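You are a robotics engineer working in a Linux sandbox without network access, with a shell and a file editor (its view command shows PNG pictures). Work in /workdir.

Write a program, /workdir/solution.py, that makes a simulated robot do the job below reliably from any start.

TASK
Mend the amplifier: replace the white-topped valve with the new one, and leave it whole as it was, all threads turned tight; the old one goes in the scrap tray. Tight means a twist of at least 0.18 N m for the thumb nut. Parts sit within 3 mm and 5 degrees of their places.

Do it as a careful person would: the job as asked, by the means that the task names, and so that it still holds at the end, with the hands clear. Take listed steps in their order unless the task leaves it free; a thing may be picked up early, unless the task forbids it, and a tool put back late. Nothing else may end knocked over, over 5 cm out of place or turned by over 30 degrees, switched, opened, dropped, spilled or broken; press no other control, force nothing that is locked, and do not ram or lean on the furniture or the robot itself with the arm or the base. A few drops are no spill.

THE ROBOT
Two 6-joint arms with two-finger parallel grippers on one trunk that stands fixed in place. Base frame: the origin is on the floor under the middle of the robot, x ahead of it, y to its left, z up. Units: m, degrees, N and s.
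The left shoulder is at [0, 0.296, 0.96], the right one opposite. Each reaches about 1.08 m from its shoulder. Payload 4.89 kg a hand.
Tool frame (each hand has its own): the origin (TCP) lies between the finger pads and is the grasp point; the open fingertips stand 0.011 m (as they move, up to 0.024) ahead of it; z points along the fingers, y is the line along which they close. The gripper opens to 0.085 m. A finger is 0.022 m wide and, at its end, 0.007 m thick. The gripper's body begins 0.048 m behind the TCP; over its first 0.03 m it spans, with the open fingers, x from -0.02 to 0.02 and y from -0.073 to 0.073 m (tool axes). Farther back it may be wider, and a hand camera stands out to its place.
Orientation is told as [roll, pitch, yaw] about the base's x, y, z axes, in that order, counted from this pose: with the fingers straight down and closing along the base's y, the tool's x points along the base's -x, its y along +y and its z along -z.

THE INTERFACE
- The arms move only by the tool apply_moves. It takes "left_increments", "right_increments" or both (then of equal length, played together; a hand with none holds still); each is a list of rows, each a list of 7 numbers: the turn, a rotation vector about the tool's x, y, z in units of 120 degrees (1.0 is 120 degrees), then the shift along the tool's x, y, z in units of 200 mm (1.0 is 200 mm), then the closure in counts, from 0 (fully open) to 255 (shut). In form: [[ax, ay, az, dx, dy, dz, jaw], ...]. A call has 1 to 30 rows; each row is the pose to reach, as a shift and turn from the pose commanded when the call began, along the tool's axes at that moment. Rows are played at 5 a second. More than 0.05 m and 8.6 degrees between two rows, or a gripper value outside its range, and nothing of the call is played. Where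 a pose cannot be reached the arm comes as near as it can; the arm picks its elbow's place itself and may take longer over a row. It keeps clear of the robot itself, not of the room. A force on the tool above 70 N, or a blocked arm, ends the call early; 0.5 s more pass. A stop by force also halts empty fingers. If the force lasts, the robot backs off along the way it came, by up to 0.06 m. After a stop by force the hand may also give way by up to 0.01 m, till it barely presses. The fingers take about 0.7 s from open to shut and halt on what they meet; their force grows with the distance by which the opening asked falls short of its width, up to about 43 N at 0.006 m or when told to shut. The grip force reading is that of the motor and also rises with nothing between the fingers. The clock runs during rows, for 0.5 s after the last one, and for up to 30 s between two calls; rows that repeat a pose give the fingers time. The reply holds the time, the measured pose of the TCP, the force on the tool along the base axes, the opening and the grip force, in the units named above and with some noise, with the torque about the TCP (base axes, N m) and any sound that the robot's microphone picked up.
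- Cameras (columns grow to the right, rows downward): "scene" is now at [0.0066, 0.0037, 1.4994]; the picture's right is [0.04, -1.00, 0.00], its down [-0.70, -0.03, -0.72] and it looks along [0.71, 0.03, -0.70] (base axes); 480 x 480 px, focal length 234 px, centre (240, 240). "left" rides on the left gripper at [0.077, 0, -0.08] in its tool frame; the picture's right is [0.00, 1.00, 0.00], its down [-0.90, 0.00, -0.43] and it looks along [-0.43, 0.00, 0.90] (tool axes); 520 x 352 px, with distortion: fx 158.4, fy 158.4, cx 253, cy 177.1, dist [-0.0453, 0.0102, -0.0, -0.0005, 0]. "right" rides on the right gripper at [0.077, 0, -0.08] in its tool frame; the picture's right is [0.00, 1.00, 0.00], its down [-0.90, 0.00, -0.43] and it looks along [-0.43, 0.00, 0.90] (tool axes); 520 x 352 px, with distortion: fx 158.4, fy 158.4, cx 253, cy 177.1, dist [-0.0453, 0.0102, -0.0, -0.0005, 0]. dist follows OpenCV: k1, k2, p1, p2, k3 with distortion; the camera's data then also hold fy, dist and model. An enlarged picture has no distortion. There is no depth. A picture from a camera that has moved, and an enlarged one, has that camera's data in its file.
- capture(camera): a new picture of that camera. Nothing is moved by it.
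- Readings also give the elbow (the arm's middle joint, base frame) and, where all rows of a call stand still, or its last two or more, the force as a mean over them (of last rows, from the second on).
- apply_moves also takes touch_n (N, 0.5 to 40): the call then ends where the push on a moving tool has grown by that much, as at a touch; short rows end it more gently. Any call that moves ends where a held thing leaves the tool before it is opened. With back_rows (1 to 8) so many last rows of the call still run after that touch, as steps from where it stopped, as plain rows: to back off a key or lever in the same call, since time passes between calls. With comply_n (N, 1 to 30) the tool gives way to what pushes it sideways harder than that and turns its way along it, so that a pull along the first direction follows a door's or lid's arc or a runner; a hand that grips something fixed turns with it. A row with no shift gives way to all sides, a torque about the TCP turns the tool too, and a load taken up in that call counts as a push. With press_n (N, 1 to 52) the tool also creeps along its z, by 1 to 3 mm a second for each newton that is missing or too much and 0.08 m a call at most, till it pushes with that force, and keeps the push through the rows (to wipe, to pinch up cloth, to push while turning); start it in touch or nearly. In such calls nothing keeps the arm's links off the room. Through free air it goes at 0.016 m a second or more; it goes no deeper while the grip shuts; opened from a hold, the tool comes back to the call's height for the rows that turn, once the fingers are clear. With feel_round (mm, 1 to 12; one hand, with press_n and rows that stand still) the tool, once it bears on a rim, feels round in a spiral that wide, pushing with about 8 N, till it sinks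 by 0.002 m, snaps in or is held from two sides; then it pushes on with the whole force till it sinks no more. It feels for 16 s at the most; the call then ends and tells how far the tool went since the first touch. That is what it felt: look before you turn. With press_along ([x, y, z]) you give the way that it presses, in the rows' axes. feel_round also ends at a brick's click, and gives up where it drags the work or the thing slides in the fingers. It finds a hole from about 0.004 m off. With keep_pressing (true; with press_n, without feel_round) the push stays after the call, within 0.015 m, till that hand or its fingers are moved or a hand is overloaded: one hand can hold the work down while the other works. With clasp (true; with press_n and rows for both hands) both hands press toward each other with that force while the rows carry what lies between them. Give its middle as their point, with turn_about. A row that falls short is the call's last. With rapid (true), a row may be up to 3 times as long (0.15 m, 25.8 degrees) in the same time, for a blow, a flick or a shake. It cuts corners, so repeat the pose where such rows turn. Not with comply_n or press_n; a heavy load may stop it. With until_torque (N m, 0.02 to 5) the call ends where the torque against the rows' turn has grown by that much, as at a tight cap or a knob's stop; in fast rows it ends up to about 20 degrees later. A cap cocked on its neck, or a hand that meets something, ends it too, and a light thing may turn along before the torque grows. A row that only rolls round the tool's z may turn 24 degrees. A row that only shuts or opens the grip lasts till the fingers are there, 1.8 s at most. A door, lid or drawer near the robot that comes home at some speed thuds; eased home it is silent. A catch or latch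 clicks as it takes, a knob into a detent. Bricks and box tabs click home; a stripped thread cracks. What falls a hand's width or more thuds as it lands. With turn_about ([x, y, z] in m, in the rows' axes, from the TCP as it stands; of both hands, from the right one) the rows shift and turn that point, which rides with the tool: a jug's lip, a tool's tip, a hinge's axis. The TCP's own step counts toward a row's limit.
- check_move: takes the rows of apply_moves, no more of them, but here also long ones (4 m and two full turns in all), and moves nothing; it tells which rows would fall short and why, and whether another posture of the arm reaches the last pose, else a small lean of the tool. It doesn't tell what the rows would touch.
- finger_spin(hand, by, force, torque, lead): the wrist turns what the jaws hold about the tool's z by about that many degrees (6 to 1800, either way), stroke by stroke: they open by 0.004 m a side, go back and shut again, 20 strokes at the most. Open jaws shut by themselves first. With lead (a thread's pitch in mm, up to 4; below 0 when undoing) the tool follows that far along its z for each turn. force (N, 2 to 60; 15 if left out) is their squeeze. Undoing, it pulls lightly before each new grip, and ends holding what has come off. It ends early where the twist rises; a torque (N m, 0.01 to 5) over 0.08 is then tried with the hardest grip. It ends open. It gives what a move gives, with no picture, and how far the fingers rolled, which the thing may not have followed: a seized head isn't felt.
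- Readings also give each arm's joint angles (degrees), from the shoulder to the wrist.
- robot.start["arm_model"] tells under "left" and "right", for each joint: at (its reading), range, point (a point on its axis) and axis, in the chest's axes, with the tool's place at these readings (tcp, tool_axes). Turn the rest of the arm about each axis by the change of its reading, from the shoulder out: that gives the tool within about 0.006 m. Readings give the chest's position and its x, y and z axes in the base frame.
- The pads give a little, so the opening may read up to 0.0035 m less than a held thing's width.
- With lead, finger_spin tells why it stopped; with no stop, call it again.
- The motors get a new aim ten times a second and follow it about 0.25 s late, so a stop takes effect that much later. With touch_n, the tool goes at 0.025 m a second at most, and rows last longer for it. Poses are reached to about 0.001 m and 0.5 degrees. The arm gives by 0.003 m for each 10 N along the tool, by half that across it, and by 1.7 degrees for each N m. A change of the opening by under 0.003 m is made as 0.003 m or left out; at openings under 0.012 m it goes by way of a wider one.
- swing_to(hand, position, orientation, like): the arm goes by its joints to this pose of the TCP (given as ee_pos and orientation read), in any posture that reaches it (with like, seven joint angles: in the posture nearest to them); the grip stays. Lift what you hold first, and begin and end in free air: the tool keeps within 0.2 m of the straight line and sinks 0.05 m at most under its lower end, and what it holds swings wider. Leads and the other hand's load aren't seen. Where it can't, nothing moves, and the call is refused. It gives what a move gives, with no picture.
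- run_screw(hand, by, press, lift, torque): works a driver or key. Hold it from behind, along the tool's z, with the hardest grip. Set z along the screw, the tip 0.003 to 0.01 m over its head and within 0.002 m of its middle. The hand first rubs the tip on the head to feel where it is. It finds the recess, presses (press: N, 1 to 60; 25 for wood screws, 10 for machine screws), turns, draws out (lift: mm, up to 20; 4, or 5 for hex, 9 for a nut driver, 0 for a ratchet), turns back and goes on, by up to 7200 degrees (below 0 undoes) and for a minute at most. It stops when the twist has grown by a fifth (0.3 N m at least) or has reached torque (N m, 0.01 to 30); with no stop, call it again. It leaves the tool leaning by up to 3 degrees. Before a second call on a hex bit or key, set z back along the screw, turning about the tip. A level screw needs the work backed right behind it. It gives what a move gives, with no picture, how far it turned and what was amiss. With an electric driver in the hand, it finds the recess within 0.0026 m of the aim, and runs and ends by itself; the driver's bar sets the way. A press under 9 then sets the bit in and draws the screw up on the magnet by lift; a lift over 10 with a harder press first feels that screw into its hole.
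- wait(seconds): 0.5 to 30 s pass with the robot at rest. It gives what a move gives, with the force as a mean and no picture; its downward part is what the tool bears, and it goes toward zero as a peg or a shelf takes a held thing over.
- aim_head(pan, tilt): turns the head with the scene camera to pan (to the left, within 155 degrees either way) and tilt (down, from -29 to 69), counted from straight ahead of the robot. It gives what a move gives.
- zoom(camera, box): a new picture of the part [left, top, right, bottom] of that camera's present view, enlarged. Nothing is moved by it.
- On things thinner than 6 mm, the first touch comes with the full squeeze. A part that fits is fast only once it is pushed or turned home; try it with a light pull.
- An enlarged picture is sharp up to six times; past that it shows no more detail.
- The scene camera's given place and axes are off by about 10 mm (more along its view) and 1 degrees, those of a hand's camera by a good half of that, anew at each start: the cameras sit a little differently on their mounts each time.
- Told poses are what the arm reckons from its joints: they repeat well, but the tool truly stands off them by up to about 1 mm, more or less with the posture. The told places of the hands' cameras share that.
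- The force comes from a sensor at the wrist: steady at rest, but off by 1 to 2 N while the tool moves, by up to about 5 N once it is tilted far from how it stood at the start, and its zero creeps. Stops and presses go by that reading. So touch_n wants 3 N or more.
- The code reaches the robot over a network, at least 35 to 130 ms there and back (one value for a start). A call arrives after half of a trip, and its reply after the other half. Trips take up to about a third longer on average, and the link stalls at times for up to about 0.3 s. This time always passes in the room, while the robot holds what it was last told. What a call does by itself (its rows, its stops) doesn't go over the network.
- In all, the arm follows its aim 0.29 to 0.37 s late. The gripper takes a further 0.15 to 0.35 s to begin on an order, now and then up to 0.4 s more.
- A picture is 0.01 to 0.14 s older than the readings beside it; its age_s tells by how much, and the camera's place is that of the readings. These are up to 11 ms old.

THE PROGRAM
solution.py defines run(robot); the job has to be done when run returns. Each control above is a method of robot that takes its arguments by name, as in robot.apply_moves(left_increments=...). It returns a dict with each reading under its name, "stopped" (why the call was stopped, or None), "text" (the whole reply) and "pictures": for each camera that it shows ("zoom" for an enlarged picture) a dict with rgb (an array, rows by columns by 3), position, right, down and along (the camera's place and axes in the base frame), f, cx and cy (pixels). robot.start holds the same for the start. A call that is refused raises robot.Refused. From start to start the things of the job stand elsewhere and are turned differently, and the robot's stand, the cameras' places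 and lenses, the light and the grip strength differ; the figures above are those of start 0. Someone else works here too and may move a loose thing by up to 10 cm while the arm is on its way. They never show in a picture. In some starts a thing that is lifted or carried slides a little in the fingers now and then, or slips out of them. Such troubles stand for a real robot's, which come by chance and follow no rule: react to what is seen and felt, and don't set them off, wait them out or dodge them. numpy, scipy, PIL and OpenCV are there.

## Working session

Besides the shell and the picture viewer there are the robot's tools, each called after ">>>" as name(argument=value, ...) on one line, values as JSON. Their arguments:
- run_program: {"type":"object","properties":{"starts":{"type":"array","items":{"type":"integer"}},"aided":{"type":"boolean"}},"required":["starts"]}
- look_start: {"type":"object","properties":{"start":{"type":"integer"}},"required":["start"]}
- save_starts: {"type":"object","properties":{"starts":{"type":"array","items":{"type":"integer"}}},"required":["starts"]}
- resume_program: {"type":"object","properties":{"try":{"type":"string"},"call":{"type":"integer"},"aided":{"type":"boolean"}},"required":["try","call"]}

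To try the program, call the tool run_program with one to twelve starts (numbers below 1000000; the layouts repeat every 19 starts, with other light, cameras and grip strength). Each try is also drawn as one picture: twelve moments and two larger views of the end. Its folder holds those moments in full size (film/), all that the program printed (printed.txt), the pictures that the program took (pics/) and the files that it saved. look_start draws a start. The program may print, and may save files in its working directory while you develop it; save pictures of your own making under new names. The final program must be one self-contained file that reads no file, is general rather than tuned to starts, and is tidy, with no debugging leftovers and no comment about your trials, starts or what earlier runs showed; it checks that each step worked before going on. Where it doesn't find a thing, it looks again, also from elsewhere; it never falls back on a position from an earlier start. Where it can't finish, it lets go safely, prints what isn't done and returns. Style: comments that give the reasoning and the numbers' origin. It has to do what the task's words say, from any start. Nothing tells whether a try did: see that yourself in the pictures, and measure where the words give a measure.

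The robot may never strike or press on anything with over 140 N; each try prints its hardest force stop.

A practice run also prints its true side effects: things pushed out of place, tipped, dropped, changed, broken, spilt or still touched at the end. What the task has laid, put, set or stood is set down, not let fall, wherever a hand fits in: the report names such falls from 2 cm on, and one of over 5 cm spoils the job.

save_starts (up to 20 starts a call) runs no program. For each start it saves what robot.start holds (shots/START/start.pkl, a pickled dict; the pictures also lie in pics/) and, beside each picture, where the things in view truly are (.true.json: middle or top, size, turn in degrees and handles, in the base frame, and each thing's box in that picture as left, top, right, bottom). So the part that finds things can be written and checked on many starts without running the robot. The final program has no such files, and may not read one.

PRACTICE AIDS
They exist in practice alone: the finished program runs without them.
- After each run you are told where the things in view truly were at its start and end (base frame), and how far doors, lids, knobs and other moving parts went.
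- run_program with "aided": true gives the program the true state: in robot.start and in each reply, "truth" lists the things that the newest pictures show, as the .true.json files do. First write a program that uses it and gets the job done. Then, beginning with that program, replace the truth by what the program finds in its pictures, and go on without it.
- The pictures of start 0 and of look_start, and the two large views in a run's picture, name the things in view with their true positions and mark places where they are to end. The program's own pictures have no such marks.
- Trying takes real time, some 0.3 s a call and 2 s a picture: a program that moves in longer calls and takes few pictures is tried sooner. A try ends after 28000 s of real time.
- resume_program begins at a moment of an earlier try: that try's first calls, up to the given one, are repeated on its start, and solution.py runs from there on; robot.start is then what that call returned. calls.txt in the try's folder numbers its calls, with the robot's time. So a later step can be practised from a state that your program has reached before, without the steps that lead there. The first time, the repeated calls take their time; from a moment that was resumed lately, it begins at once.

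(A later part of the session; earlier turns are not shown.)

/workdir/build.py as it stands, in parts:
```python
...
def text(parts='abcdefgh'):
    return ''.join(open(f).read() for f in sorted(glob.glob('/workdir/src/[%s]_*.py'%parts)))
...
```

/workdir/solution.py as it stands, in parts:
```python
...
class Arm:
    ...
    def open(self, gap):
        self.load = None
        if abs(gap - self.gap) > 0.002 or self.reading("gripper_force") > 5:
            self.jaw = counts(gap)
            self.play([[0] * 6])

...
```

View /tmp/extra.png

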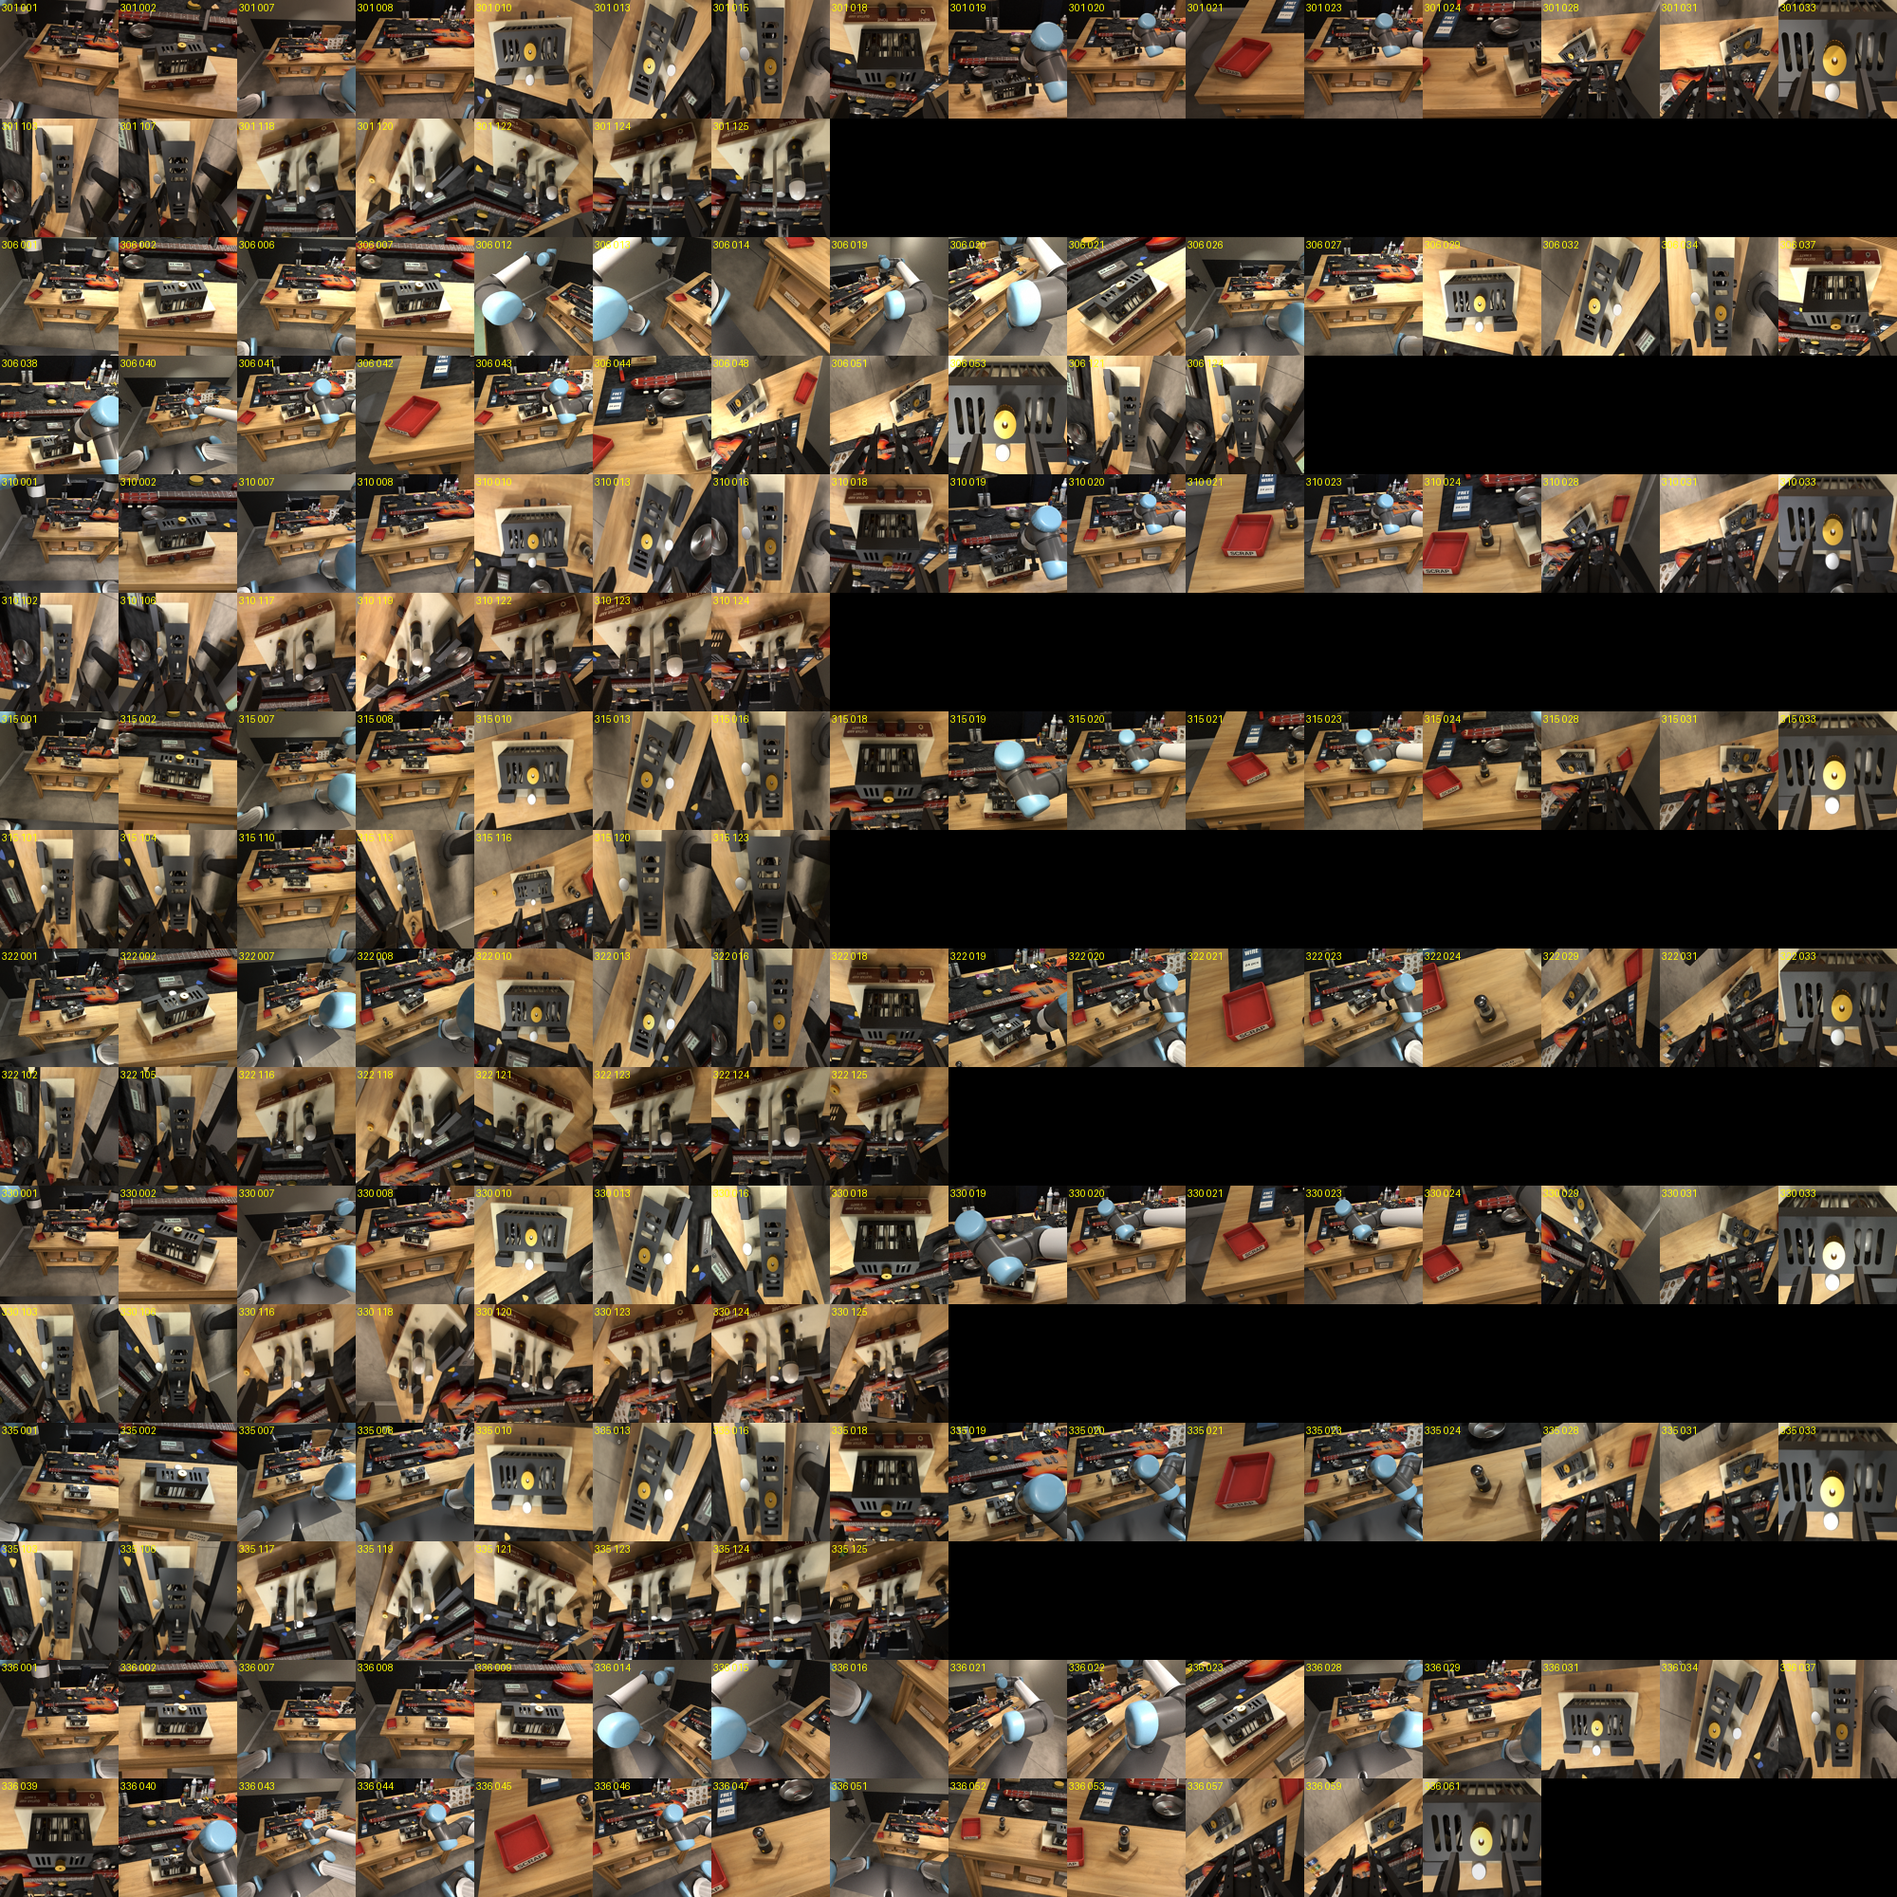

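```bash
cd /workdir && python3 - <<'E'
import glob,os
from PIL import Image, ImageDraw
runs={'066_start301':202,'066_start310':201,'067_start322':197,'067_start330':175,'067_start335':173}
S=190
W=Image.new('RGB',(S*10,S*7)); j=0
for r,a in runs.items():
    fs=[f for f in sorted(glob.glob(f'runs/{r}/pics/*.png')) if int(os.path.basename(f)[:3])>=a]
    if r!='067_start330': fs=fs[:11][-10:] if r!='067_start335' else fs[:10]
    for i,f in enumerate(fs):
        im=Image.open(f).convert('RGB').resize((S,S)); ImageDraw.Draw(im).text((2,2),r[-3:]+' '+os.path.basename(f)[:3],fill=(255,255,0))
        W.paste(im,((i%10)*S,(j+i//10)*S))
    j+=(len(fs)+9)//10
W.save('/tmp/extra.png')
E
grep -n "def " solution.py | sed -n '/1132/,$p' | head -70
```

```text
1132:            def grasp():
1152:    def approach(self, arm, tool):
1158:    def carry(self, arm, tool, height, via=()):
1166:    def set_down(self, arm, held):
1177:    def survey(self):
1207:    def spot(self, name, shape, yaw):
1226:    def calibrate(self, arm, stations):
1231:        def at_depth(view, depth):          # the camera is off most along its view, which shows as a wrong scale
1257:    def ensure_calibrated(self, arm, stations):
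1265:    def bare_wood(self, arm, points):
1290:    def choose_spots(self):
1305:        def best(room, yaws, grip_of):
1316:        def room_for_cage(yaw):             # 7 cm more towards the robot: if it topples, it must not go off the bench
1317:            def room(front):
1330:    def nut_grip(self, pose):
1350:    def stand_round_nut(self, arm, post):
1364:    def stroke_start(self, arm, centre, wrist):
1370:    def is_threaded(self, arm):
1377:    def take_off_nut(self):
1393:    def unscrew_nut(self, arm, centre):
1413:    def nut_is_cornered(self, arm):
1418:    def put_nut_aside(self, arm):
1433:    def park_nut(self, arm, held):
1452:    def carry_nut(self, arm, tool):
1469:    def leads_to_nut(self, arm):
1490:    def find_nut(self, arm):
1512:    def put_nut_back(self):
1533:    def start_nut(self, arm, held):
1557:    def run_nut_down(self, arm, centre):
1569:    def nut_is_down(self, arm, centre):
1585:    def cage_grip(self, pose):
1608:    def pick_cage(self, arm):
1619:    def take_off_cage(self):
1632:    def park_cage(self, arm, held):
1636:        def is_possible(pose):
1640:        def is_handy(pose):
1656:    def cage_on_bench(self, pose):
1663:    def carry_cage(self, arm, tool, held):
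1683:    def find_cage(self, arm):
1707:    def make_out_cage(self, arm, point, on_top):
1709:        def lying(point, ways):
1712:        def best_of(guesses, radius):       # the pale chassis has like edges, so it has to be dark there
1732:    def put_cage_back(self):
1742:    def seat_cage(self, arm):
1751:        def hold_at(height, **options):
1778:    def valve_grip(self, pose, foot=0.0):
1786:    def seat(self, lift=0.0):
1790:    def white_side(self, arm):
1803:    def scrap_old_valve(self):
1821:    def lay_in_tray(self, arm, held):
1823:        def laying(slope, skew):            # it rests on its base or on its pins
1853:    def tray_is_filled(self, arm):
1861:    def fit_new_valve(self):
1900:    def let_go(self, arm):
1919:def run(robot):
```

View /tmp/extra.png

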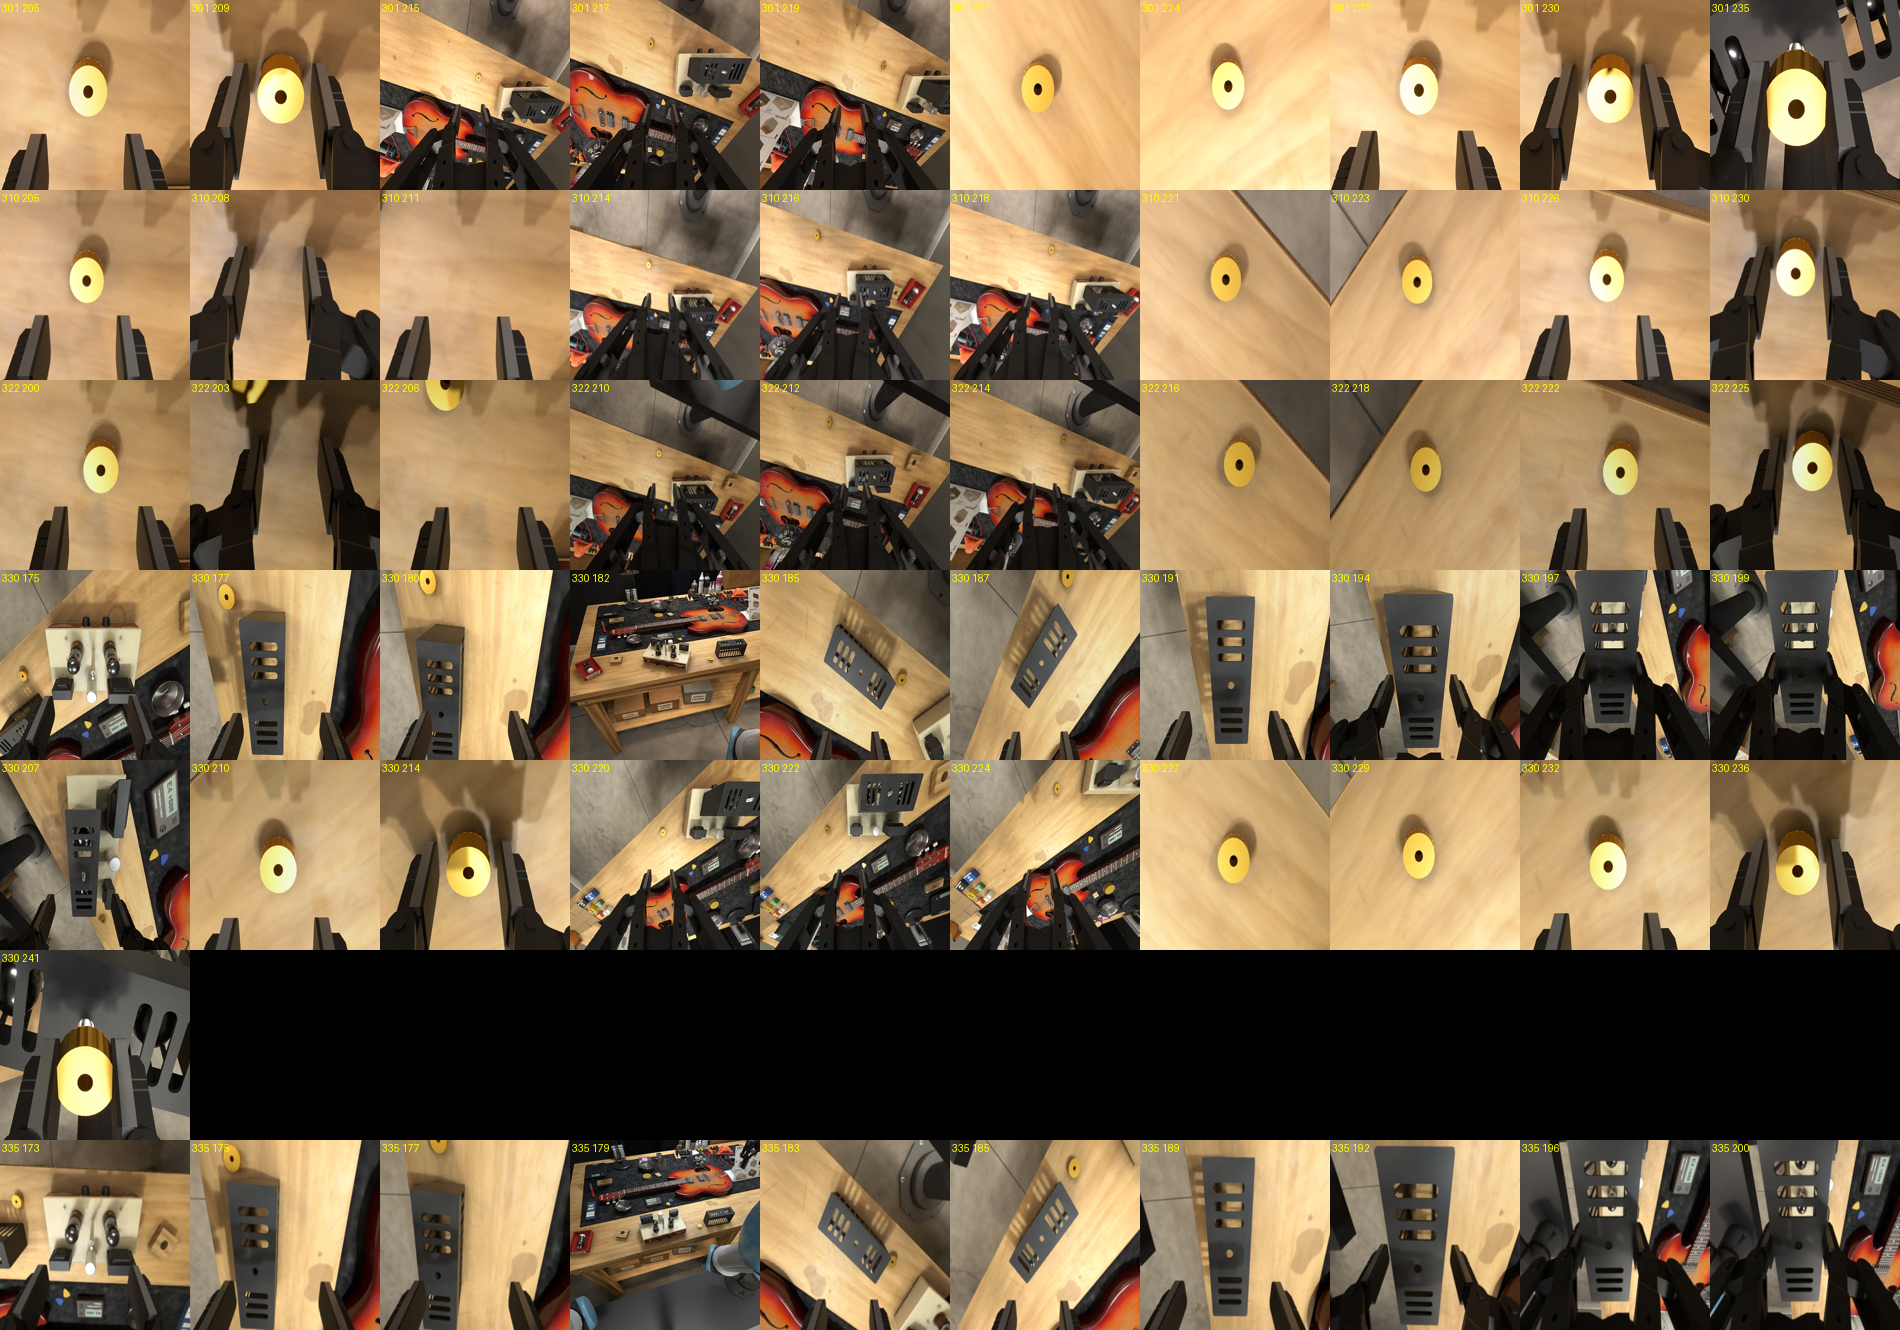

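```bash
cd /workdir && sed -n 500,665p solution.py; echo ......; sed -n 1174,1262p solution.py; ls; ls src; ls shots | wc -l
```

```text
        clear = np.clip((contrast - 0.02) / 0.08, 0, 1) * ((here >= before) & (here > after))
        votes = clear * np.exp(-0.5 * (offsets / reach) ** 2)
        total = votes.sum(1)
        return (votes * offsets).sum(1) / (total + 1e-9), total / (total + 0.15)


def peaks(points, votes, apart, most=6):
    """The points with the most votes (over zero), best first and so far apart."""
    points, votes, best = points.reshape(-1, 3), votes.ravel(), []
    while len(best) < most and votes.max() > 0:
        best.append(points[votes.argmax()])
        votes = votes * (np.linalg.norm(points - best[-1], axis=1) > apart)
    return best


def search(view, shape, poses, radius, step):
    """Slide the shape over a level square round each pose.  A place scores up to 1, half for
    edges that run the right way and half for colours that differ as the model's do."""
    ticks = np.arange(-round(radius / step), round(radius / step) + 1) * step
    shifts = np.stack(np.meshgrid(ticks, ticks, [0.0]), -1).reshape(-1, 3)
    camera, matches = view.camera, []
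    slid = (shifts @ camera.R).astype(np.float32).T[:, :, None]

    def read(image, points, outside):
        x, y, z = camera.inverse(points).astype(np.float32).T[:, None] + slid
        scale = np.float32(view.f) / np.maximum(z, 1e-3)
        return cv2.remap(image, x * scale + float(view.centre[0]), y * scale + float(view.centre[1]),
                         cv2.INTER_LINEAR, borderMode=outside)

    for pose in poses:
        tone, direction = view.features(0.6 * step * view.f / np.linalg.norm(pose.p - camera.p))
        points, normals = view.facing_edges(shape, pose, most=300 if radius > 0.02 else None)
        spots = view.facing_spots(shape, pose)
        if radius <= 0.02:                  # in a narrow search it is known what stays out of sight
            keep = view.shows(points)
            points, normals, spots = points[keep], normals[keep], spots[view.shows(pose(spots[:, :3]))]
        if len(points) < 15:
            continue
        doubled = np.c_[normals[:, 0] ** 2 - normals[:, 1] ** 2, 2 * normals.prod(1)].astype(np.float32)
        score = read(direction, points, cv2.BORDER_CONSTANT).reshape(len(shifts), -1) @ doubled.ravel() / len(points)
        model = tones(spots[:, 3:])
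        if len(spots) >= 5 and model.std(0).sum() > 0.3:    # colours tell something only where they differ
            seen = read(tone, pose(spots[:, :3]), cv2.BORDER_REPLICATE)
            sums, model = np.ones(len(spots), np.float32) @ seen, (model - model.mean(0)).ravel()
            seen = seen.reshape(len(shifts), -1)
            spread = np.einsum("gn,gn->g", seen, seen) - (sums ** 2).sum(1) / len(spots)
            score = score / 2 + seen @ model / (spread + model @ model + 0.01)
        else:
            score -= 0.15                   # edges alone match better by chance
        matches.append(Match(float(score.max()), pose.moved(shifts[score.argmax()])))
    return sorted(matches, key=lambda match: -match.score)


def judge(view, shape, pose):
    """The score of one pose."""
    return max([0.0] + [match.score for match in search(view, shape, [pose], 0, 0.001)])


def locate(view, shape, guess, radius, swing):
    """The best pose within radius (m) and swing (degrees about the upright) of a guess:
    a coarse search, a fine one round its best three places, and then the edge fit."""
    def swung(pose, limit, step):
        n = int(np.ceil(limit / step))
        return [pose.moved(rotation=UP * np.radians(k * limit / max(n, 1))) for k in range(-n, n + 1)]

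    step, swing = shape.grain, min(swing, shape.period / 2)
    angle = np.degrees(1.5 * step / shape.radius)
    tiles = int(np.ceil(radius / 0.11))     # what a thing shows of itself changes little over 0.1 m
    ticks = (np.arange(tiles) - (tiles - 1) / 2) * 2 * radius / tiles
    centres = [guess.moved((x, y, 0)) for x in ticks for y in ticks if np.hypot(x, y) <= radius]
    coarse = search(view, shape, [p for c in centres for p in swung(c, swing, angle)], radius / tiles, step)
    leads = []
    for match in coarse:
        if len(leads) < 3 and all(span(match.pose.p, lead.p) > 3 * step for lead in leads):
            leads.append(match.pose)
    results = [Match(0.0, guess)]
    for lead in leads:
        for match in search(view, shape, swung(lead, min(swing, angle), angle / 3), step, step / 4)[:1]:
            pose = fit([view], shape, match.pose, ((0.01, 0.01, 0.001), (0, 0, min(swing, 10)))).pose
            results.append(Match(judge(view, shape, pose), pose))
    return max(results, key=lambda match: match.score)


def resolve(views, shape, guesses, radius, floor, twin, masks=(), tries=15, detailed=None, plausible=lambda _: True):
    """The best fit of a thing that may lie any way, but not sunk into the floor (a height).  Each guess
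    is slid over each view (and over masks made from the views); so many tries that score best,
    at one place in all, are fitted to all.  The twin turns it into a pose with the same outline."""
    half = shape.bounds[1] - shape.middle

    def promise(lead):
        return sum(match.score for match in lead) - span(lead[0].pose.p, lead[-1].pose.p) / (12 * shape.grain)

    def finish(pose):
        found = fit(views, detailed or shape, pose, (0.002, 5), reach=0.0008)
        sunk = found.pose(shape.middle)[2] < floor + half.min() - 0.005
        return found if plausible(found.pose) and not sunk else Fit(pose, 0.0, -np.inf)

    fits = [Fit(guesses[0], 0.0, -np.inf)]
    for pictures in filter(None, (views, masks)):
        leads = [[search(view, shape, [guess], radius, shape.grain / 2) for view in pictures] for guess in guesses]
        leads = [[matches[0] for matches in lead] for lead in leads if all(lead)]
        for lead in sorted(leads, key=promise, reverse=True)[:tries]:
            starts = [match.pose for match in lead]
            pose = fit(pictures, shape, starts[0], (1.5 * shape.grain, 15), starts, reach=shape.grain / 2).pose
            fits += [finish(pose), finish(pose @ twin)]
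    for _ in range(3 if views else 0):      # a fit may have only the top right: rock it by 8 degrees about that
        best = max(fits, key=lambda found: found.support).pose
        top = Frame(best.R, best(shape.middle + upper_face(best) * half))
        rocks = [Frame(turn(np.radians(8) * axis), (0, 0, 0)) for axis in np.r_[np.eye(3), -np.eye(3)]]
        fits += [finish(top @ rock @ top.inverse @ best) for rock in rocks]
    return max(fits, key=lambda found: found.support)


def fit(views, shape, pose, freedom, starts=None, calibrate=False, reach=0.002):
    """Lay the shape's edges on those of the pictures (Gauss-Newton with a narrowing window).

    freedom: how far the pose may be off, along (m) and about (degrees) the base axes.
    With calibrate the camera's place on its mount is found as well; each view then begins at
    its own pose in starts, and may stray by what the arm's reckoning does (0.4 mm, 0.15 deg).
    The quality is the share of the visible edge points that found a picture edge; the
    support is how many more did so than would by chance (45 %).  Points that crowd onto
    one place of a picture, as on a wall seen edge on, count as one."""
    def weights(shift, angle):
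        return 1 / np.maximum(np.r_[np.broadcast_to(shift, 3), np.radians(np.broadcast_to(angle, 3))], 1e-7) ** 2

    prior = np.r_[weights(*freedom), weights((0.004, 0.004, 0.008), 0.6) if calibrate else weights(0, 0),
                  np.tile(weights(0.0004, 0.15) if calibrate else weights(0, 0), len(views))]
    state, first, mount = np.zeros(len(prior)), pose, views[0].mount
    for k, window in enumerate(np.geomspace(reach, 0.0004, 10)):
        normal, right, found = np.diag(prior), -prior * state, []
        for i, view in enumerate(views):
            own = slice(12 + 6 * i, 18 + 6 * i)
            shown = pose.moved(state[own][:3], state[own][3:])
            measured_at = starts[i] if starts and k == 0 else shown
            points, normals = view.facing_edges(shape, measured_at)
            keep = view.shows(points)
            if keep.sum() < 8:
                continue
            points, normals, camera = points[keep], normals[keep], view.camera
            scale = view.f / np.linalg.norm(points.mean(0) - camera.p)
            offsets, sure = view.edge_offsets(points, normals, np.clip(window * scale, 1.2, 12))
            target = view.project(points) + offsets[:, None] * normals
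            points = shown(measured_at.inverse(points))
            local = camera.inverse(points)
            misfit = ((target - view.pixels(local)) * normals).sum(1)
            by_local = np.c_[normals, -(normals * local[:, :2]).sum(1) / local[:, 2]] * view.f / local[:, 2:]
            by_shift = by_local @ camera.R.T
            jacobian = np.zeros((len(points), len(prior)))
            jacobian[:, :6] = jacobian[:, own] = np.c_[by_shift, np.cross(points - pose.p, by_shift)]
            jacobian[:, 6:12] = -np.c_[by_local, np.cross(local, by_local)]
            weighted = jacobian.T * sure * min(1, 60 / len(points))    # neighbours share their errors
            normal, right = normal + weighted @ jacobian, right + weighted @ misfit
            found.append((sure, target / scale))
        if not found:
            return Fit(first, 0.0, -np.inf)
        change = np.linalg.solve(normal, right)
        state += change
        pose = first.moved(state[:3], state[3:6])
        if calibrate:
            mount += change[6:12]
    sure = np.concatenate([sure for sure, _ in found])
    share = np.concatenate([1 / (cdist(at, at) < 0.6 * shape.pitch * MM).sum(1) for _, at in found])
    return Fit(pose, float(share @ sure / share.sum()), float(share @ (sure - 0.45)))


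# ---------------------------------------------------------------- the robot
......

    # ---- looking the job over

    def survey(self):
        """The head camera gives rough places; a hand camera then measures the amplifier."""
        amplifier, best = amplifier_shape(cage=True, nut=True), Match(SURE, None)
        for k, way in enumerate((self.rig.readings["head pan, tilt"][0], 0, 50, -50)):
            guess = Frame.standing(0.65 * heading(way) + self.bench * UP, way)
            if k:
                self.rig.face(guess.p)
            rough = locate(self.rig.look(guess.p, 0.7), amplifier, guess, 0.5, 90).pose
            match = locate(self.rig.look(rough(amplifier.middle), 0.2), amplifier, rough, 0.03, 10)
            best = max(best, match, key=lambda entry: entry.score)
            for arm in (self.rig.left, self.rig.right):
                self.rest(arm)
            if best.score > CLEAR:
                break
        if not best.pose:
            raise Trouble("the amplifier is not to be seen")
        self.places["amplifier"] = Place(amplifier, best.pose)

        self.first_look = self.look_over_bench()
        post = self.on_amplifier(z=CAGE_CARRY + 0.01)
        if not self.top_hand.reaches(hand_at(post.p, post.yaw)):
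            self.top_hand = self.rig.left
        stations = [(0, 0, 0.27, 0), (-70, 0, 0.25, 0), (90, 0, 0.24, 0), (0, 0.12, 0.22, 35)]
        self.ensure_calibrated(self.top_hand, stations)
        fit([self.rig.look(post.p, 0.25)], amplifier, self.on_amplifier(), (0, 0), [best.pose], calibrate=True)
        for name, shape in (("tray", tray_shape()), ("new valve", spare_shape())):
            self.places[name] = self.spot(name, shape, post.yaw)
        self.first_look.screens = list(self.places.values())
        self.choose_spots()

    def spot(self, name, shape, yaw):
        """Find a thing with the head camera: in one wide picture round the amplifier, then with the
        head turned to either side.  The holder is square: its front is the side that faces like yaw."""
        swing, best = 90 if name == "tray" else 44, Match(SURE, None)
        for side, radius in ((0, 0.55), (0.3, 0.3), (-0.3, 0.3)):
            guess = Frame.standing(self.on_amplifier(y=side).p, yaw)
            self.rig.face(guess.p)
            rough = locate(self.rig.look(guess.p, radius), shape, guess, radius, swing).pose
            view = self.rig.look(rough(shape.middle), shape.radius + 0.05)
            match = locate(view, shape, Frame.standing(rough.p, yaw), 0.015, swing)
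            if all(other.distance(pose.inverse(match.pose(shape.middle[None]))) for other, pose in self.others(name)):
                best = max(best, match, key=lambda entry: entry.score)
            if best.score > CLEAR:
                break
            self.rest(self.top_hand)        # it may be hiding the thing
        if not best.pose:
            raise Trouble(f"the {name} is not to be seen")
        return Place(shape, best.pose)

    def calibrate(self, arm, stations):
        """Find how the camera really sits on the hand, from several views of the amplifier.
        A station is: yaw from the amplifier's, distance back from the post, height, lean."""
        shape, views, starts = self.places["amplifier"].shape, [], []

        def at_depth(view, depth):          # the camera is off most along its view, which shows as a wrong scale
            arm.mount[2] = depth
            return locate(view, shape, self.on_amplifier(), 0.05, 12), depth

        for yaw, back, height, lean in stations:
            pose = self.on_amplifier()
            tool = hand_at(pose.p + height * UP - back * heading(pose.yaw + yaw), pose.yaw + yaw, lean)
            if not arm.reaches(tool):
                continue
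            self.travel(arm, tool)
            view = arm.look(pose((0.015, 0, 0.08)), 0.12)
            if views:
                match = locate(view, shape, pose, 0.018, 4)
            else:
                tries = [at_depth(view, depth) for depth in np.linspace(-0.024, 0.024, 7)]
                match, arm.mount[2] = max(tries, key=lambda entry: entry[0].score - 2 * abs(entry[1]))
            if match.score > SURE:
                views, starts = views + [view], starts + [match.pose]
                self.places["amplifier"] = Place(shape, match.pose)
        if len(views) >= 2:
            pose = Frame.standing(np.r_[starts[0].p[:2], self.bench], starts[0].yaw)
            pose = fit(views, shape, pose, ((0.02, 0.02, 0.002), (0, 0, 10)), starts, calibrate=True).pose
            if min(judge(view, shape, pose) for view in views) > SURE:
                self.places["amplifier"], self.bench, arm.calibrated = Place(shape, pose), pose.p[2], True
        return arm.calibrated

    def ensure_calibrated(self, arm, stations):
        for _ in range(3):
            if arm.calibrated or self.calibrate(arm, stations):
                return
            arm.mount[:] = 0
            self.find_again(arm, "amplifier")
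__pycache__
aided1.py
build.py
clean_054.py
dev.py
dump.py
ed.py
ex1.py
ex2.py
ex3.py
ex4.py
ex5.py
ex6.py
ex7.py
ex8.py
ex9.py
exa.py
exb.py
final_candidate.py
inj.py
lib0.py
lib1.py
mock.py
mont.py
off.py
ortho.py
p1.py
pics
reach.py
res.py
runs
shots
show.py
solution.py
src
st.py
start0
summ.py
t1.py
t10.py
t11.py
t12.py
t13.py
t14.py
t15.py
t16.py
t17.py
t18.py
t19.py
t2.py
t20.py
t21.py
t22.py
t23.py
t24.py
t25.py
t26.py
t27.py
t28.py
t29.py
t3.py
t30.py
t31.py
t32.py
t33.py
t34.py
t35.py
t36.py
t4.py
t5.py
t6.py
t7.py
t8.py
t9.py
v
v.png
a_base.py
b_shapes.py
c_things.py
d_vision.py
e_arms.py
f_job.py
19
```

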